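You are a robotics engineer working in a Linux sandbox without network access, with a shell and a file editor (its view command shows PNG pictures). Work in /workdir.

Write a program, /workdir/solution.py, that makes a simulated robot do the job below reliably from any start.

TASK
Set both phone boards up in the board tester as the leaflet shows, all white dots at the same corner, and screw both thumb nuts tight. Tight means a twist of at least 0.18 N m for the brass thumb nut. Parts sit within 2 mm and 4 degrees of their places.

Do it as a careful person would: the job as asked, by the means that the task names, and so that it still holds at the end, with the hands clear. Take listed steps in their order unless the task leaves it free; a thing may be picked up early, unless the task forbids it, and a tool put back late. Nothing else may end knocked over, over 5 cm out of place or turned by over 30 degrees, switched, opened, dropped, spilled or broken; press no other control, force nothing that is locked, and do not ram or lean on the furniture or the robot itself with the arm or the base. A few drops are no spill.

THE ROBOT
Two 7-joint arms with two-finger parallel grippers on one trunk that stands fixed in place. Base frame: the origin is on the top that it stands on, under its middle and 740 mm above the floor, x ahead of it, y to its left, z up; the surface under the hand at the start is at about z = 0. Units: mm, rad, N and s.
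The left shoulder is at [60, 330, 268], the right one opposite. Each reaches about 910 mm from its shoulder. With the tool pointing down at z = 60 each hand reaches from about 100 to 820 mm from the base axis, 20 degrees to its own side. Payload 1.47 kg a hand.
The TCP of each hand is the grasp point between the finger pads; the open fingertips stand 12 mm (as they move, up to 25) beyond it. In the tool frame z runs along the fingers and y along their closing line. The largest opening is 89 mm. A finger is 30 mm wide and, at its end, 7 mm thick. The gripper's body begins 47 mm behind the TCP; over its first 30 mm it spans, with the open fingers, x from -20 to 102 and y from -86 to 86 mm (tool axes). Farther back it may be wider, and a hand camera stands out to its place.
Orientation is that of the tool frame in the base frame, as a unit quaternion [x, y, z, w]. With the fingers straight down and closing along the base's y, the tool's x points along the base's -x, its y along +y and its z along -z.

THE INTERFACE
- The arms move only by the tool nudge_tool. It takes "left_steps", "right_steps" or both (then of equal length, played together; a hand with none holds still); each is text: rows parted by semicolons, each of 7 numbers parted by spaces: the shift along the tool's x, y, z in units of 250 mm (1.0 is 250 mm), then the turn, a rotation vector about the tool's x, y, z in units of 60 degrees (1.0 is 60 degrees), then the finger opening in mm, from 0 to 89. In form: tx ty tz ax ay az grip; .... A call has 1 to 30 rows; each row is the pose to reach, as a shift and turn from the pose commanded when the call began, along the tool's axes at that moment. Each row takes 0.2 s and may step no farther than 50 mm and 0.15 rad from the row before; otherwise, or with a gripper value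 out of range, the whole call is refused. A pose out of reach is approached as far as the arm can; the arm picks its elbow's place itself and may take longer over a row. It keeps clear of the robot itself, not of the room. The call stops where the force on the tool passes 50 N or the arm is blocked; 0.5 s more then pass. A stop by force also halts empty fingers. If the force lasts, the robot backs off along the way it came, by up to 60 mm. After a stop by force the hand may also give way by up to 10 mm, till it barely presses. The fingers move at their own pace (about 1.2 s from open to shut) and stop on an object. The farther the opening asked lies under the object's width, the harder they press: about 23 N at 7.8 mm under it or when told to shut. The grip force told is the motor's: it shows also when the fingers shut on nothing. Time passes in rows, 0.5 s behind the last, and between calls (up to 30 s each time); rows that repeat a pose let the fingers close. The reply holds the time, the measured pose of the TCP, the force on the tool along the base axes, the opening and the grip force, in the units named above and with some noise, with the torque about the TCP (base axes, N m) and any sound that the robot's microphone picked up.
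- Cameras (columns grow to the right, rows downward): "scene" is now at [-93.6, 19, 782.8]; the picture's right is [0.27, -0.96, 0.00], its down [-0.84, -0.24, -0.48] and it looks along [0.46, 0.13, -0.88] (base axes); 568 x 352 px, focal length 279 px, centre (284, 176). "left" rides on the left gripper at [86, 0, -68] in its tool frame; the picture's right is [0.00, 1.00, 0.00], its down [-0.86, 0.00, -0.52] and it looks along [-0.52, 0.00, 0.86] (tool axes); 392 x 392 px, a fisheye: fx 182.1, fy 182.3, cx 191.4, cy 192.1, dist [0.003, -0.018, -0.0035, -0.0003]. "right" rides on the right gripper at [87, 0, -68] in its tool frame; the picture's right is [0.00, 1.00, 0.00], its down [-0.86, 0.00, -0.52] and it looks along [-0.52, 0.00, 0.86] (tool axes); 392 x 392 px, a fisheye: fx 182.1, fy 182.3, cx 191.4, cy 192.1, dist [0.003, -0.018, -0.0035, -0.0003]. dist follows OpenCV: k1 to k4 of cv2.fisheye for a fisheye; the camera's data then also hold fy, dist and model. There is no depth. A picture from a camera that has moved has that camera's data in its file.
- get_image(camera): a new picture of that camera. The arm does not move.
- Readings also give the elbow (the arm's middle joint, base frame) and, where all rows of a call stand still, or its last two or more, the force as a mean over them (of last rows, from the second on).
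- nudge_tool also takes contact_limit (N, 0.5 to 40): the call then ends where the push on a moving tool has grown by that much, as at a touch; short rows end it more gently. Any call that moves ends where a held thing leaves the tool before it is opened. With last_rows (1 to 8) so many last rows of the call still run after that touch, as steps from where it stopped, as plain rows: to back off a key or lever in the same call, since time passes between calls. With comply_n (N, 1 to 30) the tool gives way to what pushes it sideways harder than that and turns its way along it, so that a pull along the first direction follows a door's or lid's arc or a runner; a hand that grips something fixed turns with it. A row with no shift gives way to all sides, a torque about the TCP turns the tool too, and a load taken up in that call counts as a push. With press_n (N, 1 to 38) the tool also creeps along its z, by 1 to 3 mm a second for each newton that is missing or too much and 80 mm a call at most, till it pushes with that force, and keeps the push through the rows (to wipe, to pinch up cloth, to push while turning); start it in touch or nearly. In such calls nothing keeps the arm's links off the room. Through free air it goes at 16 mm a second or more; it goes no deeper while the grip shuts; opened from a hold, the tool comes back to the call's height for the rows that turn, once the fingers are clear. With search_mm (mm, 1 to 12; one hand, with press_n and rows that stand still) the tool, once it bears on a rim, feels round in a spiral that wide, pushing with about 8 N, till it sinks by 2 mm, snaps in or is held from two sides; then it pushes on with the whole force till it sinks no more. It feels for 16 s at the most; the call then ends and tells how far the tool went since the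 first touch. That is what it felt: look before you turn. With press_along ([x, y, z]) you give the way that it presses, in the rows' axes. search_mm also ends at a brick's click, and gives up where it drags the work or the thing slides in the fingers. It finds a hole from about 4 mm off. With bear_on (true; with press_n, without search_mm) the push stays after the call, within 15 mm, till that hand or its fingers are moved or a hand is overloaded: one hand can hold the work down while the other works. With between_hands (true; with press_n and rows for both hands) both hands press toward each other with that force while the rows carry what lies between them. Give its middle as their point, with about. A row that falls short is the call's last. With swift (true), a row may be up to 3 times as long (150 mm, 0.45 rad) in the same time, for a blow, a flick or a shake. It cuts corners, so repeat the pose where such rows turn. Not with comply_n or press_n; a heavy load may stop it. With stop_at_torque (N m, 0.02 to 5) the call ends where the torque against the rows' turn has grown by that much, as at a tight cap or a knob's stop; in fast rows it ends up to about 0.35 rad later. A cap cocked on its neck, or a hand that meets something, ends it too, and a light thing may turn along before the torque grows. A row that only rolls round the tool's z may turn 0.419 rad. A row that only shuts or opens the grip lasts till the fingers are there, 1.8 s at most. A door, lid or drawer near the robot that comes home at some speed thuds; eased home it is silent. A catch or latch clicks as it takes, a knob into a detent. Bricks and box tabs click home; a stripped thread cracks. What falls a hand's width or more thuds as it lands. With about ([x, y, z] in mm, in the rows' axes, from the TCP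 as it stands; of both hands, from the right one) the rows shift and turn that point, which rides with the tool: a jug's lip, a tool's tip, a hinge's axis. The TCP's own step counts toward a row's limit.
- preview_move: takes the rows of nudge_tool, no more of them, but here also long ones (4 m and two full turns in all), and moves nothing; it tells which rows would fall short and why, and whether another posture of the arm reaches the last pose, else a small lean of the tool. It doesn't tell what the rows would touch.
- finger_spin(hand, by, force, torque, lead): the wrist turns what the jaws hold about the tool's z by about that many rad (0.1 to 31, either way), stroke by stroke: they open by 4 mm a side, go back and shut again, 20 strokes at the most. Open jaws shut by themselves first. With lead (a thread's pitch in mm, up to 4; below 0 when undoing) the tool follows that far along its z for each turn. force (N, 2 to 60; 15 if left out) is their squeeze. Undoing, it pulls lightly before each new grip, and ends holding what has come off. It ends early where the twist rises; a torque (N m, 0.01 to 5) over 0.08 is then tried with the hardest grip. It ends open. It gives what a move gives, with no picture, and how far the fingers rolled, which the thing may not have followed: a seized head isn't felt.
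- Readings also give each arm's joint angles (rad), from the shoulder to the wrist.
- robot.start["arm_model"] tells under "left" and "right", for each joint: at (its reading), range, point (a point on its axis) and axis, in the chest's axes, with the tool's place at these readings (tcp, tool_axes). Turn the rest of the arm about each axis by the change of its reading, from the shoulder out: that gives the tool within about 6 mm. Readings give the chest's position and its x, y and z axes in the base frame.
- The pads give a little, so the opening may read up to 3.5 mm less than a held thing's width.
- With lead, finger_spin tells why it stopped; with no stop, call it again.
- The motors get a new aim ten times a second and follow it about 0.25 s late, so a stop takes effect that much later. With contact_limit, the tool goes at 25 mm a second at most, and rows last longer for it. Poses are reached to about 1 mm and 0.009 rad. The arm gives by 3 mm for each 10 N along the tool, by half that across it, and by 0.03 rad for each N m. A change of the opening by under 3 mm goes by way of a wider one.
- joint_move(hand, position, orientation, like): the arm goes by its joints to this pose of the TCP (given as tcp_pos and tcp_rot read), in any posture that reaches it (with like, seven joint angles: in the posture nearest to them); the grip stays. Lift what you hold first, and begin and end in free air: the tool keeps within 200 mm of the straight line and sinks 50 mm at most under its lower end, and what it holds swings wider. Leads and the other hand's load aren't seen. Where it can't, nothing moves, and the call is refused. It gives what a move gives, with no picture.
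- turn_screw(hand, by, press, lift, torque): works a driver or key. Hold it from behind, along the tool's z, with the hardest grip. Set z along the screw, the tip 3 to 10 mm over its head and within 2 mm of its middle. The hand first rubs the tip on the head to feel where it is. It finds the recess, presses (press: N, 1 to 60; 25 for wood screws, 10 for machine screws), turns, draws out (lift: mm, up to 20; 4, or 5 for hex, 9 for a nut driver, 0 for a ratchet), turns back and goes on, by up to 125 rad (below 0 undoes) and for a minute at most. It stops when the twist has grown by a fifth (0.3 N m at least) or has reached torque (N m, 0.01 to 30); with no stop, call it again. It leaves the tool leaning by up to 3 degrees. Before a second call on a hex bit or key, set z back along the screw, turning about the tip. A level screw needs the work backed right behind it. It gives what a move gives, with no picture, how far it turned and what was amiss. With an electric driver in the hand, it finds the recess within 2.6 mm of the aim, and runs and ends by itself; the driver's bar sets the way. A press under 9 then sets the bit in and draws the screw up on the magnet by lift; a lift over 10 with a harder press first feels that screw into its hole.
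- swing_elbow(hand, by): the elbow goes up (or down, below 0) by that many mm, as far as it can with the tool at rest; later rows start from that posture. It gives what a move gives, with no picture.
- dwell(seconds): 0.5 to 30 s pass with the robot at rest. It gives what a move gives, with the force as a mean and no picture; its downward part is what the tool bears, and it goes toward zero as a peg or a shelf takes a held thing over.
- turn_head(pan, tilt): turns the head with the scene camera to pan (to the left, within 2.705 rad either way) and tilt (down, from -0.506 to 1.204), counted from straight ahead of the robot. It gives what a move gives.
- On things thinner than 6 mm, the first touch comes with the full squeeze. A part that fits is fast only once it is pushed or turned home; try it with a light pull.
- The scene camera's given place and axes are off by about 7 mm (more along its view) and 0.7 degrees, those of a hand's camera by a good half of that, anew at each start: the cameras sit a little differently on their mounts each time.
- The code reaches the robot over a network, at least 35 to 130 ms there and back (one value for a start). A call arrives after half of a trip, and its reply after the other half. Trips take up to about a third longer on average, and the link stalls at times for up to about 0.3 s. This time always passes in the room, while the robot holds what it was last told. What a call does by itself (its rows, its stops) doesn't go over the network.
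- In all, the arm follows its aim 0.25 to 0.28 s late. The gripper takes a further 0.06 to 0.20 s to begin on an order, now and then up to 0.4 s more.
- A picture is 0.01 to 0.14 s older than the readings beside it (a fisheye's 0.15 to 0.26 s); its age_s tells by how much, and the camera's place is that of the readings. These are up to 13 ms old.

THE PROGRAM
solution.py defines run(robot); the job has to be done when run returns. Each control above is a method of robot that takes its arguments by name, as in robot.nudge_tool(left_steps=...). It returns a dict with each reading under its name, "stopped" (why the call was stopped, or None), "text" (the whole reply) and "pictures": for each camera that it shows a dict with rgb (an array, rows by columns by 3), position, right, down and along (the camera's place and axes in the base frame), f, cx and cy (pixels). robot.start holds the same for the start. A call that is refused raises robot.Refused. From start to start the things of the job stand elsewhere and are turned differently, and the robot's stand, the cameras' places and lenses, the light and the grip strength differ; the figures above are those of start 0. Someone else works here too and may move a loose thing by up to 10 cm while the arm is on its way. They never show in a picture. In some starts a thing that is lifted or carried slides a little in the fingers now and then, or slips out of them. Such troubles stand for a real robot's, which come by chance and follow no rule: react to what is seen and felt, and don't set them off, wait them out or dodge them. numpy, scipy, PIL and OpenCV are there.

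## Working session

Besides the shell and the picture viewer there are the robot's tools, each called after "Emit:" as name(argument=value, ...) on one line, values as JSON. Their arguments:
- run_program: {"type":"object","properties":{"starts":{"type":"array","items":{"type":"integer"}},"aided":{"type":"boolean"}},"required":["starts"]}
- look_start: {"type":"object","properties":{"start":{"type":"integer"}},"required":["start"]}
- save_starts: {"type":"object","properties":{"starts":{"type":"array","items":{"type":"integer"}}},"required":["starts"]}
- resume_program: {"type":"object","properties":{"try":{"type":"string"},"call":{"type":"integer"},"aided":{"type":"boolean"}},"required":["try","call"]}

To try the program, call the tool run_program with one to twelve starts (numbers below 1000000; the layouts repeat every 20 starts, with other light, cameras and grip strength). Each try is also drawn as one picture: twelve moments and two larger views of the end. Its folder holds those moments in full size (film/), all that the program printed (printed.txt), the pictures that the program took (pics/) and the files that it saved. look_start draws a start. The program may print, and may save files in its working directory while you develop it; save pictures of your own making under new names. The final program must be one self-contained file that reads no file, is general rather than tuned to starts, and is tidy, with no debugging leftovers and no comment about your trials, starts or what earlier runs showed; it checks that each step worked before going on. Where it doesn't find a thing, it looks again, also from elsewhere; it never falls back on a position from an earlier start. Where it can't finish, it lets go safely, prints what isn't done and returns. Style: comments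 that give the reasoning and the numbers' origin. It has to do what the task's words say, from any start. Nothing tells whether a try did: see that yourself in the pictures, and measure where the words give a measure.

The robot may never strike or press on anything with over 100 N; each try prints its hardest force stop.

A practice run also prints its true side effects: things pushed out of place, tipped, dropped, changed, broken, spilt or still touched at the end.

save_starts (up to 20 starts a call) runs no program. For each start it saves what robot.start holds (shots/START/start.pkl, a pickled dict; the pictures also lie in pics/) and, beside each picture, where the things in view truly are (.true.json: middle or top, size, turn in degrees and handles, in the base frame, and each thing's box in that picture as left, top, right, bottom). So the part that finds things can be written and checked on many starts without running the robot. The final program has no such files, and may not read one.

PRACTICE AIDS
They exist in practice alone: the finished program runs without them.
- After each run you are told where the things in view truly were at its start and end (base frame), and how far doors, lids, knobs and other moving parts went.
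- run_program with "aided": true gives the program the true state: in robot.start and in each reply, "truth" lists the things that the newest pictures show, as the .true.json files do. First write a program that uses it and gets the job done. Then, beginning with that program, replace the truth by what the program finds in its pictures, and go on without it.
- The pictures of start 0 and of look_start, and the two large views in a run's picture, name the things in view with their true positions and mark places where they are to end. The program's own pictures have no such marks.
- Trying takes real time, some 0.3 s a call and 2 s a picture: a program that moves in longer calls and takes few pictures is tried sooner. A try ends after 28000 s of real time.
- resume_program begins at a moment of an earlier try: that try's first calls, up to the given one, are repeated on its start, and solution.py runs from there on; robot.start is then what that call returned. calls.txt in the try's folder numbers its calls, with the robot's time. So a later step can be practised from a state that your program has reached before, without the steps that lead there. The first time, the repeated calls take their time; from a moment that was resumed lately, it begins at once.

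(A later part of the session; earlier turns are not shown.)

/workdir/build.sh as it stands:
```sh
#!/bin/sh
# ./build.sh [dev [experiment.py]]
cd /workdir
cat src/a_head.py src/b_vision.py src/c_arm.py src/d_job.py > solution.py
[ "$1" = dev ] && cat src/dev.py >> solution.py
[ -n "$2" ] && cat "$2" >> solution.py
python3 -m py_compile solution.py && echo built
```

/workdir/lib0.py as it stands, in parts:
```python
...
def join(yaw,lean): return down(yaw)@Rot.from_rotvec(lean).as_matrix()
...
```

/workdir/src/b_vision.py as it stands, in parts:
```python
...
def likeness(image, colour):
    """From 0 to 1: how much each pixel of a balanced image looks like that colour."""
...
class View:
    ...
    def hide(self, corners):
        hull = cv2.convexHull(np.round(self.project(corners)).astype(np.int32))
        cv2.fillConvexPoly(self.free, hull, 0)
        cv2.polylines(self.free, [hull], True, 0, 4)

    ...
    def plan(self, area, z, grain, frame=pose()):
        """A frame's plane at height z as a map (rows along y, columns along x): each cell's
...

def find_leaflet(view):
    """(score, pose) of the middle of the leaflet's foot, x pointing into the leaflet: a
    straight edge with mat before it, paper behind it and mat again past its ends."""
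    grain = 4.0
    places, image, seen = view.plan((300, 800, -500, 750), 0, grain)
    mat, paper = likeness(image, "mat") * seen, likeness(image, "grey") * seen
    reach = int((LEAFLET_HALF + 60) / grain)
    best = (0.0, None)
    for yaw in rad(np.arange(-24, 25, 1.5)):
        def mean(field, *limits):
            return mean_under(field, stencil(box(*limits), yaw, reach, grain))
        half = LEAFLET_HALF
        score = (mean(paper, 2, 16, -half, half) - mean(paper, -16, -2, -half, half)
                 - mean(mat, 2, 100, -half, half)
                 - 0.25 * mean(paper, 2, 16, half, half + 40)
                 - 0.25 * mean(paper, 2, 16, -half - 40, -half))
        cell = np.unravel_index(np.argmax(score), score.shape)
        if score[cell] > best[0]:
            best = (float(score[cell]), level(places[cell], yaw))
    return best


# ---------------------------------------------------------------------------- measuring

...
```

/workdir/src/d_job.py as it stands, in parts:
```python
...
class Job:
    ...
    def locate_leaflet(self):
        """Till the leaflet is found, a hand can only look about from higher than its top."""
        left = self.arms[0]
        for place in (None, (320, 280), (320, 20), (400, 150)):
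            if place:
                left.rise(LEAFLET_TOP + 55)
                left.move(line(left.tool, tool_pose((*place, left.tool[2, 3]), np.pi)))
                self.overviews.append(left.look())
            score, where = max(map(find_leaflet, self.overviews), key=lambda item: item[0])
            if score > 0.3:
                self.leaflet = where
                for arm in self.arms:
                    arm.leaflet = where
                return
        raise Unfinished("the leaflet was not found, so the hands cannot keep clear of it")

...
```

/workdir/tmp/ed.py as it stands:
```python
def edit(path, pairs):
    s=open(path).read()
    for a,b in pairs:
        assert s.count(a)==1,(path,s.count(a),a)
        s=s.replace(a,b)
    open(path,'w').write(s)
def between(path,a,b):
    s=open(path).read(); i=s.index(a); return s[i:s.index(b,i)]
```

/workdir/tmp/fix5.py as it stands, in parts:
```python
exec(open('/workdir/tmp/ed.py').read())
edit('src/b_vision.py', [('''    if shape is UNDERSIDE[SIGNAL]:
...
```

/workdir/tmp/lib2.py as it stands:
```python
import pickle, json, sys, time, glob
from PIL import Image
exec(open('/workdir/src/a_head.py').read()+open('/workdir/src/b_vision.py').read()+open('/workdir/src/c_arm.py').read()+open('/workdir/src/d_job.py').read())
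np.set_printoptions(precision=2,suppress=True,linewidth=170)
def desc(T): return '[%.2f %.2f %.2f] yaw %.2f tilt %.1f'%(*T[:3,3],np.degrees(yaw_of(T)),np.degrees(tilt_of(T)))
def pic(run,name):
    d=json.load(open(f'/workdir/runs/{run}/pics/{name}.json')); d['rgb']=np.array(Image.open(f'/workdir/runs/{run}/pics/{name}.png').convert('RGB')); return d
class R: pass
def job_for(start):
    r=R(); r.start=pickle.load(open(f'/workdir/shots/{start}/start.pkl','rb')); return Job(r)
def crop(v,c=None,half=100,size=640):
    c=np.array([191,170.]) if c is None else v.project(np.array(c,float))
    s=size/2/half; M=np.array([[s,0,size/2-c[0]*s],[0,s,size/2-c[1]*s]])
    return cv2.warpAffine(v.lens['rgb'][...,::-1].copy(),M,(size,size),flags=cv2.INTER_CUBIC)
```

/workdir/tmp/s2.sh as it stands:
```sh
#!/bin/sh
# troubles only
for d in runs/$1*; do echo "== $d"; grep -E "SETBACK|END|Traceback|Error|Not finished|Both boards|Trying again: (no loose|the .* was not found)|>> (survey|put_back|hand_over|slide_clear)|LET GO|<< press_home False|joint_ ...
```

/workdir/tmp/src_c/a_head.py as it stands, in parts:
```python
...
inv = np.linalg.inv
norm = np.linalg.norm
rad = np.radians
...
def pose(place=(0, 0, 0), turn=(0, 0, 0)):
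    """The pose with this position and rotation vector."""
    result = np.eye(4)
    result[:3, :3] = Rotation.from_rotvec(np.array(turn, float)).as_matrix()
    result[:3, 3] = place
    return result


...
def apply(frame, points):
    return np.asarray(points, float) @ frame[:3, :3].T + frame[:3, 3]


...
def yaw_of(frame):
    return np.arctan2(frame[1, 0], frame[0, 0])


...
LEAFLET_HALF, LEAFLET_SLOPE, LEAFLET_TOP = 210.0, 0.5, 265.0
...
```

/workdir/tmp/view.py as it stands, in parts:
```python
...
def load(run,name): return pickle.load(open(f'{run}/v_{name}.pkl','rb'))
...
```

```bash
cd /workdir; cat > tmp/fix6.py <<'EOF'
exec(open('/workdir/tmp/ed.py').read())
edit('src/b_vision.py', [('''def find_leaflet(view):
    """(score, pose) of the middle of the leaflet's foot, x pointing into the leaflet: a
    straight edge with mat before it, paper behind it and mat again past its ends."""
    grain = 4.0
    places, image, seen = view.plan((300, 800, -500, 750), 0, grain)
    mat, paper = likeness(image, "mat") * seen, likeness(image, "grey") * seen
''','''def find_leaflet(views):
    """(score, pose) of the middle of the leaflet's foot, x pointing into the leaflet: a
    straight edge with mat before it, paper behind it and mat again past its ends. The sheet
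    hides the mat past its far end, so each place is judged by the nearest view that shows it."""
    grain, mat, paper, nearest = 4.0, 0, 0, np.inf
    for view in views:
        places, image, seen = view.plan((300, 800, -500, 750), 0, grain)
        distance = np.where(seen, norm(places - view.camera[:3, 3], axis=2), np.inf)
        mat = np.where(distance < nearest, likeness(image, "mat"), mat)
        paper = np.where(distance < nearest, likeness(image, "grey"), paper)
        nearest = np.minimum(distance, nearest)
''')])
edit('src/d_job.py', [('''max(map(find_leaflet, self.overviews), key=lambda item: item[0])''','find_leaflet(self.overviews)')])
EOF
cat > tmp/leaf.py <<'EOF'
exec(open('/workdir/tmp/lib2.py').read())
import os
old={}; exec(open('/workdir/tmp/src_c/a_head.py').read()+open('/workdir/tmp/src_c/b_vision.py').read(), globals() if 0 else (old:=dict(__name__='__main__')))
rows=[]
for s in sorted(os.listdir('shots'),key=int)[int(sys.argv[1])::2]:
    job=job_for(s); tr=None
    for c in ('scene','left','right'):
        d=json.load(open(f'shots/{s}/pics/000_{c}.true.json')); d=d['things'] if isinstance(d,dict) and 'things' in d else d
        for t in d:
            if 'leaflet' in t['name']: tr=t
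    out=[]
    for sc,w in (max(map(old['find_leaflet'],job.overviews),key=lambda i:i[0]),find_leaflet(job.overviews)):
        c=apply(inv(w),(*tr['centre'][:2],0))
        out.append('%.2f x %4.0f y %4.0f yaw %4.1f'%(sc,c[0]-99,c[1],np.degrees(yaw_of(w))-(tr['yaw']+90)))
    print('%4s'%s,' | '.join(out))
EOF
python3 tmp/fix6.py; python3 tmp/leaf.py 0 > tmp/o0.txt & python3 tmp/leaf.py 1 > tmp/o1.txt; wait; sort -n tmp/o0.txt tmp/o1.txt
```

```text
   0 0.78 x    4 y   -1 yaw -0.5 | 0.70 x    1 y    6 yaw  2.5
   1 0.71 x    2 y    1 yaw -1.0 | 0.78 x   -2 y    5 yaw -1.0
   2 0.84 x    6 y    2 yaw  0.0 | 0.84 x    6 y    2 yaw  0.0
   3 0.72 x   -6 y   12 yaw -0.0 | 0.74 x   -6 y   -0 yaw -0.0
   4 0.66 x   -2 y    1 yaw -2.0 | 0.67 x    2 y    1 yaw -2.0
   5 0.78 x   -1 y    0 yaw  0.5 | 0.80 x   -1 y    0 yaw  0.5
   6 0.75 x    1 y    1 yaw  0.0 | 0.79 x    1 y    1 yaw  0.0
   7 0.75 x    1 y    3 yaw -0.5 | 0.80 x    1 y    3 yaw -0.5
   8 0.76 x   -4 y    2 yaw -0.5 | 0.76 x   -4 y    2 yaw -0.5
   9 0.78 x    5 y   -5 yaw -1.0 | 0.73 x    5 y   -9 yaw -1.0
  10 0.74 x    1 y   -1 yaw  0.0 | 0.79 x    1 y    3 yaw  0.0
  11 0.74 x   -2 y    4 yaw -1.0 | 0.78 x   -6 y    2 yaw  0.5
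  12 0.69 x   -2 y  -17 yaw -2.0 | 0.74 x   -3 y   -7 yaw -0.5
  13 0.74 x   -3 y   -8 yaw -0.0 | 0.73 x   -3 y   -8 yaw -0.0
  14 0.73 x   -2 y    7 yaw  1.0 | 0.66 x   -2 y   -1 yaw  1.0
  15 0.67 x    0 y  -18 yaw -1.0 | 0.70 x   -2 y   -8 yaw  0.5
  16 0.74 x   -1 y    4 yaw  1.0 | 0.74 x   -1 y   -4 yaw  1.0
  17 0.66 x   -4 y    2 yaw  0.5 | 0.65 x    0 y    0 yaw  2.0
  18 0.74 x    1 y   -4 yaw  1.0 | 0.80 x    1 y    0 yaw  1.0
  19 0.76 x    6 y    4 yaw -1.5 | 0.65 x    2 y   -1 yaw  1.5
  57 0.78 x    4 y    3 yaw  0.5 | 0.76 x    4 y    3 yaw  0.5
 102 0.81 x    2 y   10 yaw  0.0 | 0.87 x    2 y    2 yaw  0.0
 119 0.69 x    2 y  -10 yaw  0.0 | 0.72 x   -2 y    2 yaw  0.0
 216 0.73 x   -4 y   56 yaw  1.0 | 0.66 x   -5 y    4 yaw  1.0
 220 0.79 x   -4 y   -7 yaw  1.0 | 0.75 x   -0 y   -9 yaw -0.5
 221 0.73 x   -2 y    2 yaw  0.5 | 0.78 x   -2 y    2 yaw  0.5
 222 0.80 x   -2 y   -6 yaw  0.0 | 0.78 x    6 y    2 yaw  0.0
 223 0.78 x   -2 y    0 yaw -0.0 | 0.79 x   -2 y    0 yaw -0.0
 224 0.78 x    2 y    7 yaw -0.5 | 0.75 x   -2 y    0 yaw  1.0
 225 0.79 x   -1 y    0 yaw  0.5 | 0.79 x   -1 y    0 yaw  0.5
 226 0.81 x   -7 y   -3 yaw  0.0 | 0.85 x   -7 y    5 yaw  0.0
 227 0.75 x    5 y   -1 yaw -0.5 | 0.75 x    5 y   -1 yaw -0.5
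 228 0.81 x   -8 y    4 yaw  1.0 | 0.81 x   -8 y   -4 yaw  1.0
 229 0.76 x    1 y   -4 yaw -1.0 | 0.79 x    1 y   -4 yaw -1.0
 230 0.70 x   -7 y    9 yaw -1.5 | 0.74 x   -7 y    5 yaw -1.5
 231 0.85 x    6 y    4 yaw -1.0 | 0.73 x   -2 y   -1 yaw  2.0
 232 0.80 x    5 y   11 yaw  1.0 | 0.80 x    5 y   11 yaw  1.0
 233 0.76 x    4 y    3 yaw -0.0 | 0.74 x    4 y   -1 yaw -0.0
 234 0.75 x    2 y    3 yaw  1.0 | 0.76 x   -6 y   -4 yaw -2.0
 235 0.73 x   -0 y    3 yaw -1.0 | 0.79 x   -0 y    3 yaw -1.0
 236 0.74 x   -5 y   -3 yaw  1.0 | 0.77 x   -5 y   -3 yaw  1.0
 237 0.73 x   -1 y   15 yaw  0.5 | 0.66 x   -4 y   -2 yaw  0.5
 238 0.77 x    1 y   12 yaw  1.0 | 0.71 x   -3 y    0 yaw  1.0
 239 0.73 x   -2 y   -2 yaw  0.0 | 0.75 x   -2 y    0 yaw -1.5
 240 0.75 x   -4 y    4 yaw -0.5 | 0.82 x   -4 y   -0 yaw -0.5
 241 0.72 x   -2 y    2 yaw  0.5 | 0.73 x   -2 y   -6 yaw  0.5
 242 0.81 x    2 y    6 yaw  0.0 | 0.79 x   -6 y    2 yaw  0.0
 243 0.78 x  -10 y   -4 yaw -0.0 | 0.61 x   -2 y    1 yaw -3.0
 244 0.79 x    6 y    7 yaw -0.5 | 0.70 x    2 y    1 yaw  2.5
 245 0.78 x   -1 y   -9 yaw -1.0 | 0.66 x   -9 y    4 yaw -4.0
 246 0.75 x   -3 y    1 yaw  0.0 | 0.80 x   -3 y    5 yaw  0.0
 247 0.78 x   -3 y    1 yaw  1.0 | 0.75 x   -3 y   -5 yaw -0.5
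 248 0.73 x    0 y   -4 yaw  1.0 | 0.73 x    0 y   -4 yaw  1.0
 249 0.71 x   -6 y    8 yaw -1.0 | 0.76 x   -6 y    8 yaw -1.0
 250 0.80 x    5 y   -1 yaw  0.0 | 0.74 x   -3 y    2 yaw -1.5
 251 0.77 x    2 y    8 yaw -1.0 | 0.76 x    2 y    4 yaw -1.0
 252 0.79 x    1 y    6 yaw  1.0 | 0.80 x    1 y    2 yaw  1.0
 253 0.74 x   -0 y    3 yaw -0.0 | 0.73 x   -3 y  -13 yaw -0.0
 254 0.74 x   -2 y    3 yaw  1.0 | 0.78 x    2 y   -1 yaw  1.0
 255 0.73 x    3 y   -2 yaw -1.0 | 0.76 x    0 y    4 yaw  0.5
 256 0.71 x    7 y    1 yaw  1.0 | 0.68 x   -1 y    3 yaw -0.5
 257 0.67 x    1 y  -13 yaw  0.5 | 0.66 x   -3 y   -4 yaw -2.5
 258 0.79 x    9 y   -4 yaw  1.0 | 0.72 x    1 y   -3 yaw -2.0
 259 0.76 x    2 y    2 yaw  0.0 | 0.77 x    2 y   -2 yaw  0.0
```

```bash
cd /workdir; cat > tmp/leaf2.py <<'EOF'
exec(open('/workdir/tmp/lib2.py').read())
import os
src=open('src/b_vision.py').read(); a=src.index('def find_leaflet'); b=src.index('# ---------------------------------------------------------------------------- measuring')
body=src[a:b]; i=body.index('    grain, mat, paper'); j=body.index('    reach = int((LEAFLET_HALF')
exec(body[:i]+'''    grain, mat, paper, total = 4.0, 0, 0, 1e-30
    for view in views:
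        places, image, seen = view.plan((300, 800, -500, 750), 0, grain)
        weight = seen / norm(places - view.camera[:3, 3], axis=2) ** P
        mat, paper = mat + weight * likeness(image, "mat"), paper + weight * likeness(image, "grey")
        total = total + weight
    mat, paper = mat / total, paper / total
'''+body[j:])
jobs=[]
for s in sorted(os.listdir('shots'),key=int):
    job=job_for(s)
    for c in ('scene','left','right'):
        for t in json.load(open(f'shots/{s}/pics/000_{c}.true.json')):
            if 'leaflet' in t['name']: tr=t
    jobs.append((job,tr))
for P in map(float,sys.argv[1:]):
    rows=[]
    for job,tr in jobs:
        sc,w=find_leaflet(job.overviews); c=apply(inv(w),(*tr['centre'][:2],0)); dy=np.degrees(yaw_of(w))-(tr['yaw']+90)
        rows.append((sc,c[0]-99,c[1],dy,c[0]-99-210*abs(rad(dy))))
    r=np.array(rows); print(P,'min',r.min(0),'max',r.max(0),'sd',r.std(0))
EOF
python3 tmp/leaf2.py 0 2 & python3 tmp/leaf2.py 1 4; wait
```

```text
Traceback (most recent call last):
Traceback (most recent call last):
  File "/workdir/tmp/leaf2.py", line 18, in <module>
    if 'leaflet' in t['name']: tr=t
                    ~^^^^^^^^
TypeError: string indices must be integers, not 'str'
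  File "/workdir/tmp/leaf2.py", line 18, in <module>
    if 'leaflet' in t['name']: tr=t
                    ~^^^^^^^^
TypeError: string indices must be integers, not 'str'
```

```bash
cd /workdir; sed -i "s#_{c}.true.json')):#_{c}.true.json'))['things']:#" tmp/leaf2.py; python3 tmp/leaf2.py 0 2 & python3 tmp/leaf2.py 1 4; wait
```

```text
0.0 min [   0.42 -250.    -13.    -10.   -286.65] max [  0.78   6.04 498.     4.5    5.  ] sd [ 0.08 41.89 79.99  1.57 46.23]
2.0 min [   0.44 -227.09  -13.     -2.   -243.58] max [  0.81   6.04 418.5    4.5    6.  ] sd [ 0.07 28.3  52.07  0.96 30.1 ]
1.0 min [   0.43 -250.    -13.    -10.   -286.65] max [  0.79   6.04 498.     4.5    6.  ] sd [ 0.08 41.89 81.01  1.57 46.23]
4.0 min [   0.47 -227.09  -13.     -1.5  -243.58] max [  0.83   6.01 418.5    4.5    6.01] sd [ 0.07 28.27 52.04  0.89 30.11]
```

```bash
cd /workdir; sed -i "s#        rows.append((sc#        if sc<0.56 or abs(c[1])>20: print(job.name,round(sc,2),w[:2,3],tr['centre'],[v.camera[:3,3] for v in job.overviews])\n        rows.append((sc#; s#    job=job_for(s)#    job=job_for(s); job.name=s#" tmp/leaf2.py; python3 tmp/leaf2.py 2 & python3 tmp/leaf2.py 8; wait
```

```text
19 0.55 [544. 100.] [645.0, 107.0, 133.0] [array([374.6, 353. , 326.4]), array([297.6, -75.6, 390.4])]
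243 0.61 [ 772. -344.] [633.0, 71.0, 133.0] [array([274.9, 150.9, 393.4]), array([ 471.4, -317.5,  315.7])]
8.0 min [   0.55 -227.09  -13.     -2.   -243.58] max [  0.84   6.   418.5    4.5    6.  ] sd [ 0.06 28.25 52.04  0.97 30.04]
19 0.44 [540. 104.] [645.0, 107.0, 133.0] [array([374.6, 353. , 326.4]), array([297.6, -75.6, 390.4])]
231 0.49 [556. 168.] [657.0, 172.0, 133.0] [array([301.1, 357.7, 382.1]), array([298.1, -76. , 379.8])]
243 0.55 [ 772. -344.] [633.0, 71.0, 133.0] [array([274.9, 150.9, 393.4]), array([ 471.4, -317.5,  315.7])]
244 0.48 [564. 212.] [665.0, 200.0, 133.0] [array([296.6, 258.3, 365.9]), array([299.9, -61.2, 362.4])]
245 0.55 [564.  32.] [658.0, 35.0, 133.0] [array([323.5, 212.8, 322.8]), array([ 332.4, -194.2,  381.1])]
256 0.55 [484. 260.] [586.0, 255.0, 133.0] [array([366.1, 394. , 365.8]), array([303. , -33.4, 353.2])]
2.0 min [   0.44 -227.09  -13.     -2.   -243.58] max [  0.81   6.04 418.5    4.5    6.  ] sd [ 0.07 28.3  52.07  0.96 30.1 ]
```

```bash
cd /workdir; cat > tmp/fix7.py <<'EOF'
exec(open('/workdir/tmp/ed.py').read())
A,B='def find_leaflet','# ---------------------------------------------------------------------------- measuring'
edit('src/b_vision.py', [(between('src/b_vision.py',A,B), between('tmp/src_c/b_vision.py',A,B)+'''def centre_leaflet(views, foot):
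    """The foot, moved along itself to between the sheet's ends. From far to one side those are
    hard to tell, so each place, 30 mm up the sheet, is judged by the nearest view of it."""
    grain, sheet, nearest = 2.0, 0, np.inf
    for view in views:
        places, image, seen = view.plan((10, 20, -340, 341), 30, grain, foot)
        distance = np.where(seen, norm(places - view.camera[:3, 3], axis=2), np.inf)
        sheet = np.where(distance < nearest, 0.5 - likeness(image, "mat"), sheet)
        nearest = np.minimum(distance, nearest)
    sums = np.convolve(sheet.sum(1), np.ones(int(2 * LEAFLET_HALF / grain)), "valid")
    return foot @ pose((0, grain * (np.argmax(sums) - (len(sums) - 1) / 2), 0))


''')])
edit('src/d_job.py', [('''find_leaflet(self.overviews)
            if score > 0.3:
                self.leaflet = where
                for arm in self.arms:
                    arm.leaflet = where
''','''max(map(find_leaflet, self.overviews), key=lambda item: item[0])
            if score > 0.3:
                self.leaflet = centre_leaflet(self.overviews, where)
                for arm in self.arms:
                    arm.leaflet = self.leaflet
''')])
EOF
python3 tmp/fix7.py; cat > tmp/leaf.py <<'EOF'
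exec(open('/workdir/tmp/lib2.py').read())
import os
for s in sorted(os.listdir('shots'),key=int)[int(sys.argv[1])::2]:
    job=job_for(s); tr=None
    for c in ('scene','left','right'):
        for t in json.load(open(f'shots/{s}/pics/000_{c}.true.json'))['things']:
            if 'leaflet' in t['name']: tr=t
    found=[find_leaflet(v) for v in job.overviews]
    sc,w=max(found,key=lambda i:i[0]); w2=centre_leaflet(job.overviews,w)
    c=apply(inv(w),(*tr['centre'][:2],0)); c2=apply(inv(w2),(*tr['centre'][:2],0))
    print('%4s'%s,'%.2f x %4.0f y %4.0f -> %4.0f'%(sc,c[0]-99,c[1],c2[1]), ['%.2f@%.0f'%(a,b[0,3]) for a,b in found])
EOF
python3 tmp/leaf.py 0 > tmp/o0.txt & python3 tmp/leaf.py 1 > tmp/o1.txt; wait; sort -n tmp/o0.txt tmp/o1.txt | awk '{printf "%s:%s>%s  ", $1,$6,$8} END{print ""}'; cat tmp/o0.txt tmp/o1.txt | grep "@[67][0-9][0-9]"
```

```text
0:-1>6  1:1>4  2:2>-1  3:12>5  4:1>6  5:0>5  6:1>-4  7:3>10  8:2>1  9:-5>0  10:-1>2  11:4>5  12:-17>12  13:-8>7  14:7>6  15:-18>1  16:4>3  17:2>1  18:-4>1  19:4>-1  57:3>6  102:10>5  119:-10>3  216:56>17  220:-7>6  221:2>3  222:-6>5  223:0>7  224:7>2  225:0>1  226:-3>-8  227:-1>2  228:4>17  229:-4>-3  230:9>6  231:4>3  232:11>8  233:3>4  234:3>2  235:3>12  236:-3>8  237:15>4  238:12>7  239:-2>-3  240:4>3  241:2>-3  242:6>9  243:-4>19  244:7>6  245:-9>4  246:1>-8  247:1>6  248:-4>-3  249:8>7  250:-1>2  251:8>5  252:6>11  253:3>4  254:3>0  255:-2>7  256:1>8  257:-13>-4  258:-4>3  259:2>1  
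 236 0.74 x   -5 y   -3 ->    8 ['0.74@492', '0.68@776']
 252 0.79 x    1 y    6 ->   11 ['0.79@500', '0.66@724']
```

```bash
cd /workdir; cat > tmp/fix8.py <<'EOF'
exec(open('/workdir/tmp/ed.py').read())
edit('src/b_vision.py', [('''    straight edge with mat before it, paper behind it and mat again past its ends."""
''','''    straight edge with mat before it, paper behind it and mat again past its ends. The mat's
    far edge looks much the same, but lies 200 mm and more behind it, so distance counts too."""
'''),('''                 - 0.25 * mean(paper, 2, 16, -half - 40, -half))
''','''                 - 0.25 * mean(paper, 2, 16, -half - 40, -half)
                 - np.maximum(places[..., 0] - 550, 0) / 600)
''')])
edit('src/d_job.py', [('''            if score > 0.3:
                self.leaflet''','''            if score > 0.5:     # the leaflet scores 0.6 and more, other things under 0.45
                self.leaflet''')])
EOF
python3 tmp/fix8.py; cat >> tmp/leaf.py <<'EOF'
    # the best false score: with the true foot masked out
    for v in job.overviews: v.hide(apply(w2,[(x,y,0) for x in (-20,20) for y in (-230,230)]))
    print('%4s'%s,'FALSE %.2f'%max(find_leaflet(v)[0] for v in job.overviews))
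EOF
python3 tmp/leaf.py 0 > tmp/o0.txt & python3 tmp/leaf.py 1 > tmp/o1.txt; wait; cat tmp/o0.txt tmp/o1.txt | grep -v FALSE | awk '{print $2,$4,$8}' | sort -n | (head -4; tail -1); cat tmp/o0.txt tmp/o1.txt | grep FALSE | sort -k3 -n | tail -5; cat tmp/o0.txt tmp/o1.txt | grep -v FALSE | awk '{print $8}' | sort -n | tr '\n' ' '
```

```text
0.63 -2 6
0.66 -4 1
0.67 0 1
0.67 1 -4
 242 FALSE 0.61
 250 FALSE 0.61
  11 FALSE 0.62
 245 FALSE 0.64
 119 FALSE 0.65
-8 -8 -4 -4 -3 -3 -3 -3 -1 -1 0 0 1 1 1 1 1 1 2 2 2 2 2 3 3 3 3 3 3 4 4 4 4 4 5 5 5 5 5 5 6 6 6 6 6 6 6 6 7 7 7 7 7 8 8 8 9 10 11 12 12 17 17 19 
```

```bash
cd /workdir; awk 'length>100' src/[a-d]_*.py; ./build.sh dev
```

```text
built
```

Emit:
run_program(starts=[216,222,224,225,227], aided=true)

```text
start 216: the program ran to its end; ended at 946 s after 630 calls; force stops 0; side effects: none; picture: runs/049_start216/film.png
truly, at the start (base frame, mm): tester base middle [241.0, 188.0, 29.0], turned 151.0 degrees; locating plate middle [302.0, 395.0, 22.0], turned -87.0 degrees; signal board middle [385.0, 42.0, 19.0], turned -85.0 degrees; pin plate middle [387.0, 400.0, 22.0], turned -87.0 degrees; logic board middle [313.0, 36.0, 19.0], turned -85.0 degrees; pressure plate middle [217.0, 391.0, 21.0], turned -87.0 degrees; brass thumb nut middle [301.0, -102.0, 8.0], turned 37.0 degrees; brass thumb nut middle [469.0, -78.0, 8.0], turned 34.0 degrees; board rest middle [352.0, 11.0, 9.0], turned -85.0 degrees; plate rest middle [302.0, 395.0, 9.0], turned -87.0 degrees; insulating tape middle [660.0, -300.0, 10.0], turned -90.0 degrees; board tester leaflet middle [586.0, 255.0, 133.0], turned -94.0 degrees; enamel mug middle [650.0, 700.0, 40.0], turned 60.0 degrees
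truly, at the end (base frame, mm): tester base middle [241.0, 188.0, 29.0], turned 151.0 degrees; locating plate middle [241.0, 188.0, 25.0], turned 151.0 degrees; pin plate middle [241.0, 188.0, 34.0], turned 151.0 degrees; logic board middle [241.0, 188.0, 37.0], turned 151.0 degrees; pressure plate middle [241.0, 188.0, 42.0], turned 151.0 degrees; brass thumb nut middle [283.0, 165.0, 54.0], turned 108.0 degrees; brass thumb nut middle [199.0, 212.0, 54.0], turned 56.0 degrees; plate rest middle [302.0, 395.0, 9.0], turned -87.0 degrees; board rest middle [352.0, 11.0, 9.0], turned -85.0 degrees; board tester leaflet middle [586.0, 255.0, 133.0], turned -94.0 degrees
                                                                                                  .                                                                                                                                                                                                                                                                                                                                                                                                               .                                                                                                                                                                                                                                                                                                                                                                                                               .                                                                                                                                                                                                                                                                                                                                                                                                               .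                                                                                                                                                                                                                                                                                                                                                                                                               .                                                                                                                                                                                                                                                                                                                                                                                                               .                                                                                                                                                                                                                                                                                                                                                                                                               .

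start 222: the program ran to its end; ended at 845 s after 533 calls; force stops 0; side effects: none; picture: runs/049_start222/film.png
truly, at the start (base frame, mm): tester base middle [133.0, 95.0, 29.0], turned 92.0 degrees; locating plate middle [325.0, 362.0, 22.0], turned -73.0 degrees; signal board middle [348.0, 65.0, 19.0], turned -89.0 degrees; pin plate middle [406.0, 387.0, 22.0], turned -73.0 degrees; logic board middle [276.0, 63.0, 19.0], turned -89.0 degrees; pressure plate middle [244.0, 336.0, 21.0], turned -73.0 degrees; brass thumb nut middle [388.0, -199.0, 8.0], turned 35.0 degrees; brass thumb nut middle [463.0, -48.0, 8.0], turned -25.0 degrees; board tester leaflet middle [609.0, 150.0, 133.0], turned -90.0 degrees; plate rest middle [325.0, 362.0, 9.0], turned -73.0 degrees; board rest middle [312.0, 36.0, 9.0], turned -89.0 degrees
truly, at the end (base frame, mm): tester base middle [132.0, 95.0, 29.0], turned 92.0 degrees; locating plate middle [132.0, 95.0, 25.0], turned 92.0 degrees; pin plate middle [132.0, 95.0, 34.0], turned 92.0 degrees; logic board middle [133.0, 96.0, 37.0], turned 92.0 degrees; pressure plate middle [132.0, 95.0, 42.0], turned 91.0 degrees; brass thumb nut middle [131.0, 143.0, 54.0], turned -91.0 degrees; brass thumb nut middle [133.0, 47.0, 54.0], turned 158.0 degrees; board rest middle [312.0, 36.0, 9.0], turned -89.0 degrees; plate rest middle [325.0, 362.0, 9.0], turned -73.0 degrees
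                                                                                                  .                                                                                                                                                                                                                                                                                                                                                                                                               .                                                                                                                                                                                                                                                                                                                                                                                                               .                                                                                                                                                                                                                                                                                                                                                                                                               .                                                                                                                                                                                                                                                                                                                                                                                                               .                                                                                                                                                                                                                                                                                                                                                                                                               .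                                                                                                                                                                                                                                                                                                                                                                                                               .

start 224: the program ran to its end; ended at 1124 s after 743 calls; force stops 0; side effects: none; picture: runs/049_start224/film.png
truly, at the start (base frame, mm): tester base middle [400.0, 205.0, 29.0], turned -5.0 degrees; locating plate middle [402.0, 369.0, 22.0], turned -100.0 degrees; signal board middle [294.0, 88.0, 19.0], turned -88.0 degrees; pin plate middle [486.0, 355.0, 22.0], turned -100.0 degrees; logic board middle [222.0, 86.0, 19.0], turned -88.0 degrees; pressure plate middle [318.0, 383.0, 21.0], turned -100.0 degrees; brass thumb nut middle [416.0, -96.0, 8.0], turned 134.0 degrees; brass thumb nut middle [488.0, -4.0, 8.0], turned -38.0 degrees; plate rest middle [402.0, 369.0, 9.0], turned -100.0 degrees; board rest middle [259.0, 59.0, 9.0], turned -88.0 degrees; board tester leaflet middle [665.0, 200.0, 133.0], turned -91.0 degrees; enamel mug middle [650.0, 700.0, 40.0], turned 60.0 degrees; insulating tape middle [660.0, -300.0, 10.0], turned -90.0 degrees
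truly, at the end (base frame, mm): tester base middle [400.0, 205.0, 29.0], turned -6.0 degrees; locating plate middle [401.0, 206.0, 25.0], turned -6.0 degrees; pin plate middle [401.0, 205.0, 34.0], turned -6.0 degrees; logic board middle [401.0, 205.0, 37.0], turned -6.0 degrees; pressure plate middle [400.0, 205.0, 42.0], turned -6.0 degrees; brass thumb nut middle [448.0, 201.0, 54.0], turned 59.0 degrees; brass thumb nut middle [353.0, 210.0, 54.0], turned -88.0 degrees; board tester leaflet middle [665.0, 200.0, 133.0], turned -91.0 degrees; plate rest middle [402.0, 369.0, 9.0], turned -100.0 degrees; board rest middle [259.0, 59.0, 9.0], turned -88.0 degrees
                                                                                                  .                                                                                                                                                                                                                                                                                                                                                                                                               .                                                                                                                                                                                                                                                                                                                                                                                                               .                                                                                                                                                                                                                                                                                                                                                                                                               .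                                                                                                                                                                                                                                                                                                                                                                                                               .                                                                                                                                                                                                                                                                                                                                                                                                               .                                                                                                                                                                                                                                                                                                                                                                                                               .

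start 225: the program ran to its end; ended at 922 s after 573 calls; force stops 0; side effects: none; picture: runs/049_start225/film.png
truly, at the start (base frame, mm): tester base middle [398.0, 79.0, 29.0], turned 173.0 degrees; locating plate middle [409.0, 235.0, 22.0], turned -95.0 degrees; signal board middle [464.0, -45.0, 19.0], turned -65.0 degrees; pin plate middle [494.0, 228.0, 22.0], turned -95.0 degrees; logic board middle [398.0, -76.0, 19.0], turned -65.0 degrees; pressure plate middle [325.0, 243.0, 21.0], turned -95.0 degrees; brass thumb nut middle [205.0, -55.0, 8.0], turned -102.0 degrees; brass thumb nut middle [533.0, -56.0, 13.0], turned 108.0 degrees; plate rest middle [409.0, 235.0, 9.0], turned -95.0 degrees; board rest middle [443.0, -86.0, 9.0], turned -65.0 degrees; board tester leaflet middle [658.0, 35.0, 133.0], turned -89.0 degrees; insulating tape middle [660.0, -400.0, 10.0], turned -90.0 degrees
truly, at the end (base frame, mm): tester base middle [398.0, 79.0, 29.0], turned 173.0 degrees; locating plate middle [399.0, 79.0, 25.0], turned 174.0 degrees; pin plate middle [398.0, 79.0, 34.0], turned 173.0 degrees; logic board middle [398.0, 79.0, 37.0], turned 173.0 degrees; pressure plate middle [399.0, 79.0, 42.0], turned 173.0 degrees; brass thumb nut middle [351.0, 85.0, 54.0], turned -179.0 degrees; brass thumb nut middle [446.0, 74.0, 54.0], turned 93.0 degrees; plate rest middle [409.0, 235.0, 9.0], turned -95.0 degrees; board rest middle [443.0, -86.0, 9.0], turned -65.0 degrees; board tester leaflet middle [658.0, 35.0, 133.0], turned -89.0 degrees
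                                                                                                  .                                                                                                                                                                                                                                                                                                                                                                                                               .                                                                                                                                                                                                                                                                                                                                                                                                               .                                                                                                                                                                                                                                                                                                                                                                                                               .                                                                                                                                                                                                                                                                                                                                                                                                               .                                                                                                                                                                                                                                                                                                                                                                                                               .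                                                                                                                                                                                                                                                                                                                                                                                                               .

start 227: the program ran to its end; ended at 1358 s after 990 calls; force stops 0; side effects: none; picture: runs/049_start227/film.png
truly, at the start (base frame, mm): tester base middle [416.0, 72.0, 29.0], turned -21.0 degrees; locating plate middle [258.0, 283.0, 22.0], turned -101.0 degrees; signal board middle [386.0, -67.0, 19.0], turned -76.0 degrees; pin plate middle [342.0, 267.0, 22.0], turned -101.0 degrees; logic board middle [317.0, -85.0, 19.0], turned -76.0 degrees; pressure plate middle [175.0, 299.0, 21.0], turned -101.0 degrees; brass thumb nut middle [326.0, -172.0, 17.0], turned 59.0 degrees; brass thumb nut middle [483.0, -89.0, 8.0], turned -33.0 degrees; board tester leaflet middle [640.0, 98.0, 133.0], turned -88.0 degrees; board rest middle [358.0, -103.0, 9.0], turned -76.0 degrees; plate rest middle [258.0, 283.0, 9.0], turned -101.0 degrees
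truly, at the end (base frame, mm): tester base middle [417.0, 73.0, 29.0], turned -21.0 degrees; locating plate middle [417.0, 73.0, 25.0], turned -21.0 degrees; pin plate middle [417.0, 74.0, 34.0], turned -21.0 degrees; logic board middle [417.0, 73.0, 37.0], turned -22.0 degrees; pressure plate middle [417.0, 74.0, 42.0], turned -21.0 degrees; brass thumb nut middle [462.0, 56.0, 54.0], turned -63.0 degrees; brass thumb nut middle [372.0, 91.0, 54.0], turned -158.0 degrees; board tester leaflet middle [640.0, 98.0, 133.0], turned -88.0 degrees; board rest middle [359.0, -103.0, 9.0], turned -76.0 degrees; plate rest middle [258.0, 283.0, 9.0], turned -101.0 degrees
                                                                                                  .                                                                                                                                                                                                                                                                                                                                                                                                               .                                                                                                                                                                                                                                                                                                                                                                                                               .                                                                                                                                                                                                                                                                                                                                                                                                               .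                                                                                                                                                                                                                                                                                                                                                                                                               .                                                                                                                                                                                                                                                                                                                                                                                                               .                                                                                                                                                                                                                                                                                                                                                                                                               .
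```

```bash
cd /workdir; tmp/s2.sh 049 140 | grep -v "joint_move\|^      t:\|SETBACK let go\|SLIDE"; for d in runs/049*; do grep -A1 finger_spin $d/printed.txt | grep -c "rose to the torque"; done; cp -r src tmp/src_d
```

```text
== runs/049_start216
 336.7 SETBACK the thumb nut slipped out of the fingers
 495.6 SETBACK the thumb nut was stopped over its post
 496.3 >> put_back
 503.9 SETBACK the thumb nut slipped out of the fingers
Both boards are set up in the tester and both thumb nuts are tight.
 945.6 END real 641 s, calls 630, looks 60
== runs/049_start222
Both boards are set up in the tester and both thumb nuts are tight.
 845.3 END real 558 s, calls 533, looks 52
== runs/049_start224
 216.6 >> survey -0.8
 411.5 SETBACK the left arm stopped: the held thing left the tool
 442.2 SETBACK the thumb nut slipped out of the fingers
 471.6 >> put_back
 530.4 >> put_back
 572.3 >> put_back
Both boards are set up in the tester and both thumb nuts are tight.
1123.8 END real 713 s, calls 743, looks 75
== runs/049_start225
 358.2 >> put_back
Both boards are set up in the tester and both thumb nuts are tight.
 921.9 END real 604 s, calls 573, looks 56
== runs/049_start227
 130.8 SETBACK the signal board is not in its place
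 151.7 SETBACK the fingers met something on the way to the signal board
 184.4 >> hand_over signal board
 217.1 SETBACK the signal board lay upside down
 217.1 >> put_back
 259.8 SETBACK the left arm stopped: the held thing left the tool
 294.4 SETBACK the signal board met something over its pocket
 295.5 >> put_back
 639.2 >> survey -0.8
 684.8 >> put_back
 722.9 >> put_back
Both boards are set up in the tester and both thumb nuts are tight.
1358.5 END real 1105 s, calls 990, looks 85
3
3
3
3
3
```

Emit:
run_program(starts=[243,236,235,237,239], aided=true)

```text
start 243: the program ran to its end; ended at 859 s after 496 calls; force stops 0; side effects: none; picture: runs/050_start243/film.png
truly, at the start (base frame, mm): tester base middle [267.0, 104.0, 29.0], turned -160.0 degrees; locating plate middle [347.0, 304.0, 22.0], turned -106.0 degrees; signal board middle [359.0, -56.0, 19.0], turned -82.0 degrees; pin plate middle [429.0, 281.0, 22.0], turned -106.0 degrees; logic board middle [288.0, -66.0, 19.0], turned -82.0 degrees; pressure plate middle [265.0, 327.0, 21.0], turned -106.0 degrees; brass thumb nut middle [340.0, -150.0, 17.0], turned -162.0 degrees; brass thumb nut middle [493.0, -182.0, 8.0], turned 103.0 degrees; insulating tape middle [660.0, -450.0, 10.0], turned -90.0 degrees; plate rest middle [347.0, 304.0, 9.0], turned -106.0 degrees; board tester leaflet middle [633.0, 71.0, 133.0], turned -93.0 degrees; board rest middle [328.0, -89.0, 9.0], turned -82.0 degrees
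truly, at the end (base frame, mm): tester base middle [267.0, 104.0, 29.0], turned -160.0 degrees; locating plate middle [268.0, 104.0, 25.0], turned -160.0 degrees; pin plate middle [268.0, 104.0, 34.0], turned -160.0 degrees; logic board middle [268.0, 104.0, 37.0], turned -160.0 degrees; pressure plate middle [268.0, 104.0, 42.0], turned -160.0 degrees; brass thumb nut middle [312.0, 121.0, 54.0], turned 27.0 degrees; brass thumb nut middle [222.0, 88.0, 54.0], turned -173.0 degrees; board rest middle [328.0, -89.0, 9.0], turned -82.0 degrees; plate rest middle [347.0, 304.0, 9.0], turned -106.0 degrees; board tester leaflet middle [633.0, 71.0, 133.0], turned -93.0 degrees
                                                                                                  .                                                                                                                                                                                                                                                                                                                                                                                                               .                                                                                                                                                                                                                                                                                                                                                                                                               .                                                                                                                                                                                                                                                                                                                                                                                                               .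                                                                                                                                                                                                                                                                                                                                                                                                               .                                                                                                                                                                                                                                                                                                                                                                                                               .                                                                                                                                                                                                                                                                                                                                                                                                               .

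start 236: the program ran to its end; ended at 911 s after 563 calls; force stops 0; side effects: none; picture: runs/050_start236/film.png
truly, at the start (base frame, mm): tester base middle [241.0, 188.0, 29.0], turned 151.0 degrees; locating plate middle [302.0, 395.0, 22.0], turned -87.0 degrees; signal board middle [385.0, 42.0, 19.0], turned -85.0 degrees; pin plate middle [387.0, 400.0, 22.0], turned -87.0 degrees; logic board middle [313.0, 36.0, 19.0], turned -85.0 degrees; pressure plate middle [217.0, 391.0, 21.0], turned -87.0 degrees; brass thumb nut middle [301.0, -102.0, 8.0], turned 37.0 degrees; brass thumb nut middle [469.0, -78.0, 8.0], turned 34.0 degrees; board tester leaflet middle [586.0, 256.0, 133.0], turned -94.0 degrees; board rest middle [352.0, 11.0, 9.0], turned -85.0 degrees; plate rest middle [302.0, 395.0, 9.0], turned -87.0 degrees
truly, at the end (base frame, mm): tester base middle [241.0, 188.0, 29.0], turned 151.0 degrees; locating plate middle [241.0, 188.0, 25.0], turned 151.0 degrees; pin plate middle [241.0, 188.0, 34.0], turned 151.0 degrees; logic board middle [240.0, 188.0, 37.0], turned 151.0 degrees; pressure plate middle [241.0, 188.0, 42.0], turned 151.0 degrees; brass thumb nut middle [199.0, 212.0, 54.0], turned -34.0 degrees; brass thumb nut middle [283.0, 165.0, 54.0], turned 152.0 degrees; plate rest middle [302.0, 395.0, 9.0], turned -87.0 degrees; board rest middle [352.0, 11.0, 9.0], turned -85.0 degrees; board tester leaflet middle [586.0, 256.0, 133.0], turned -94.0 degrees
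                                                                                                  .                                                                                                                                                                                                                                                                                                                                                                                                               .                                                                                                                                                                                                                                                                                                                                                                                                               .                                                                                                                                                                                                                                                                                                                                                                                                               .                                                                                                                                                                                                                                                                                                                                                                                                               .                                                                                                                                                                                                                                                                                                                                                                                                               .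                                                                                                                                                                                                                                                                                                                                                                                                               .

start 235: the program ran to its end; ended at 930 s after 702 calls; force stops 0; side effects: none; picture: runs/050_start235/film.png
truly, at the start (base frame, mm): tester base middle [299.0, 172.0, 29.0], turned -88.0 degrees; locating plate middle [290.0, 372.0, 22.0], turned -90.0 degrees; signal board middle [320.0, -9.0, 19.0], turned -108.0 degrees; pin plate middle [375.0, 372.0, 22.0], turned -90.0 degrees; logic board middle [251.0, 13.0, 19.0], turned -108.0 degrees; pressure plate middle [205.0, 372.0, 21.0], turned -90.0 degrees; brass thumb nut middle [342.0, -158.0, 8.0], turned -129.0 degrees; brass thumb nut middle [343.0, -91.0, 12.0], turned -95.0 degrees; board tester leaflet middle [577.0, 202.0, 133.0], turned -80.0 degrees; board rest middle [277.0, -25.0, 9.0], turned -108.0 degrees; plate rest middle [290.0, 372.0, 9.0], turned -90.0 degrees; insulating tape middle [610.0, -350.0, 10.0], turned -90.0 degrees
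truly, at the end (base frame, mm): tester base middle [298.0, 172.0, 29.0], turned -88.0 degrees; locating plate middle [298.0, 172.0, 25.0], turned -88.0 degrees; pin plate middle [298.0, 172.0, 34.0], turned -88.0 degrees; logic board middle [299.0, 172.0, 37.0], turned -88.0 degrees; pressure plate middle [298.0, 173.0, 42.0], turned -88.0 degrees; brass thumb nut middle [296.0, 220.0, 54.0], turned 30.0 degrees; brass thumb nut middle [299.0, 124.0, 54.0], turned -161.0 degrees; board rest middle [277.0, -25.0, 9.0], turned -108.0 degrees; board tester leaflet middle [577.0, 202.0, 133.0], turned -80.0 degrees; plate rest middle [290.0, 372.0, 9.0], turned -90.0 degrees
                                                                                                  .                                                                                                                                                                                                                                                                                                                                                                                                               .                                                                                                                                                                                                                                                                                                                                                                                                               .                                                                                                                                                                                                                                                                                                                                                                                                               .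                                                                                                                                                                                                                                                                                                                                                                                                               .                                                                                                                                                                                                                                                                                                                                                                                                               .                                                                                                                                                                                                                                                                                                                                                                                                               .

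start 237: the program ran to its end; ended at 943 s after 617 calls; force stops 0; side effects: none; picture: runs/050_start237/film.png
truly, at the start (base frame, mm): tester base middle [336.0, 132.0, 29.0], turned -118.0 degrees; locating plate middle [287.0, 378.0, 22.0], turned -97.0 degrees; signal board middle [362.0, -43.0, 19.0], turned -95.0 degrees; pin plate middle [372.0, 368.0, 22.0], turned -97.0 degrees; logic board middle [290.0, -36.0, 19.0], turned -95.0 degrees; pressure plate middle [203.0, 388.0, 21.0], turned -97.0 degrees; brass thumb nut middle [388.0, -151.0, 12.0], turned 118.0 degrees; brass thumb nut middle [405.0, -82.0, 12.0], turned -87.0 degrees; board rest middle [324.0, -68.0, 9.0], turned -95.0 degrees; board tester leaflet middle [559.0, 51.0, 133.0], turned -95.0 degrees; insulating tape middle [610.0, -350.0, 10.0], turned -90.0 degrees; plate rest middle [287.0, 378.0, 9.0], turned -97.0 degrees
truly, at the end (base frame, mm): tester base middle [335.0, 132.0, 29.0], turned -118.0 degrees; locating plate middle [335.0, 133.0, 25.0], turned -118.0 degrees; pin plate middle [335.0, 132.0, 34.0], turned -118.0 degrees; logic board middle [335.0, 132.0, 37.0], turned -118.0 degrees; pressure plate middle [335.0, 132.0, 42.0], turned -118.0 degrees; brass thumb nut middle [358.0, 175.0, 54.0], turned -120.0 degrees; brass thumb nut middle [313.0, 90.0, 54.0], turned -140.0 degrees; board rest middle [324.0, -67.0, 9.0], turned -95.0 degrees; board tester leaflet middle [559.0, 51.0, 133.0], turned -95.0 degrees; plate rest middle [287.0, 378.0, 9.0], turned -97.0 degrees
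                                                                                                  .                                                                                                                                                                                                                                                                                                                                                                                                               .                                                                                                                                                                                                                                                                                                                                                                                                               .                                                                                                                                                                                                                                                                                                                                                                                                               .                                                                                                                                                                                                                                                                                                                                                                                                               .                                                                                                                                                                                                                                                                                                                                                                                                               .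                                                                                                                                                                                                                                                                                                                                                                                                               .

start 239: the program ran to its end; ended at 884 s after 567 calls; force stops 0; side effects: none; picture: runs/050_start239/film.png
truly, at the start (base frame, mm): tester base middle [231.0, 166.0, 29.0], turned 104.0 degrees; locating plate middle [378.0, 378.0, 22.0], turned -72.0 degrees; signal board middle [368.0, -15.0, 19.0], turned -88.0 degrees; pin plate middle [459.0, 404.0, 22.0], turned -72.0 degrees; logic board middle [296.0, -17.0, 19.0], turned -88.0 degrees; pressure plate middle [297.0, 352.0, 21.0], turned -72.0 degrees; brass thumb nut middle [211.0, -17.0, 8.0], turned 64.0 degrees; brass thumb nut middle [472.0, -57.0, 8.0], turned -155.0 degrees; plate rest middle [378.0, 378.0, 9.0], turned -72.0 degrees; board rest middle [333.0, -44.0, 9.0], turned -88.0 degrees; board tester leaflet middle [645.0, 107.0, 133.0], turned -87.0 degrees; insulating tape middle [660.0, -350.0, 10.0], turned -90.0 degrees; enamel mug middle [650.0, 650.0, 40.0], turned 60.0 degrees
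truly, at the end (base frame, mm): tester base middle [230.0, 166.0, 29.0], turned 104.0 degrees; locating plate middle [230.0, 167.0, 25.0], turned 104.0 degrees; pin plate middle [230.0, 167.0, 34.0], turned 104.0 degrees; logic board middle [231.0, 166.0, 37.0], turned 104.0 degrees; pressure plate middle [230.0, 166.0, 42.0], turned 104.0 degrees; brass thumb nut middle [219.0, 213.0, 54.0], turned -13.0 degrees; brass thumb nut middle [242.0, 120.0, 54.0], turned 20.0 degrees; plate rest middle [378.0, 378.0, 9.0], turned -72.0 degrees; board rest middle [333.0, -44.0, 9.0], turned -88.0 degrees
                                                                                                  .                                                                                                                                                                                                                                                                                                                                                                                                               .                                                                                                                                                                                                                                                                                                                                                                                                               .                                                                                                                                                                                                                                                                                                                                                                                                               .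                                                                                                                                                                                                                                                                                                                                                                                                               .                                                                                                                                                                                                                                                                                                                                                                                                               .                                                                                                                                                                                                                                                                                                                                                                                                               .
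```

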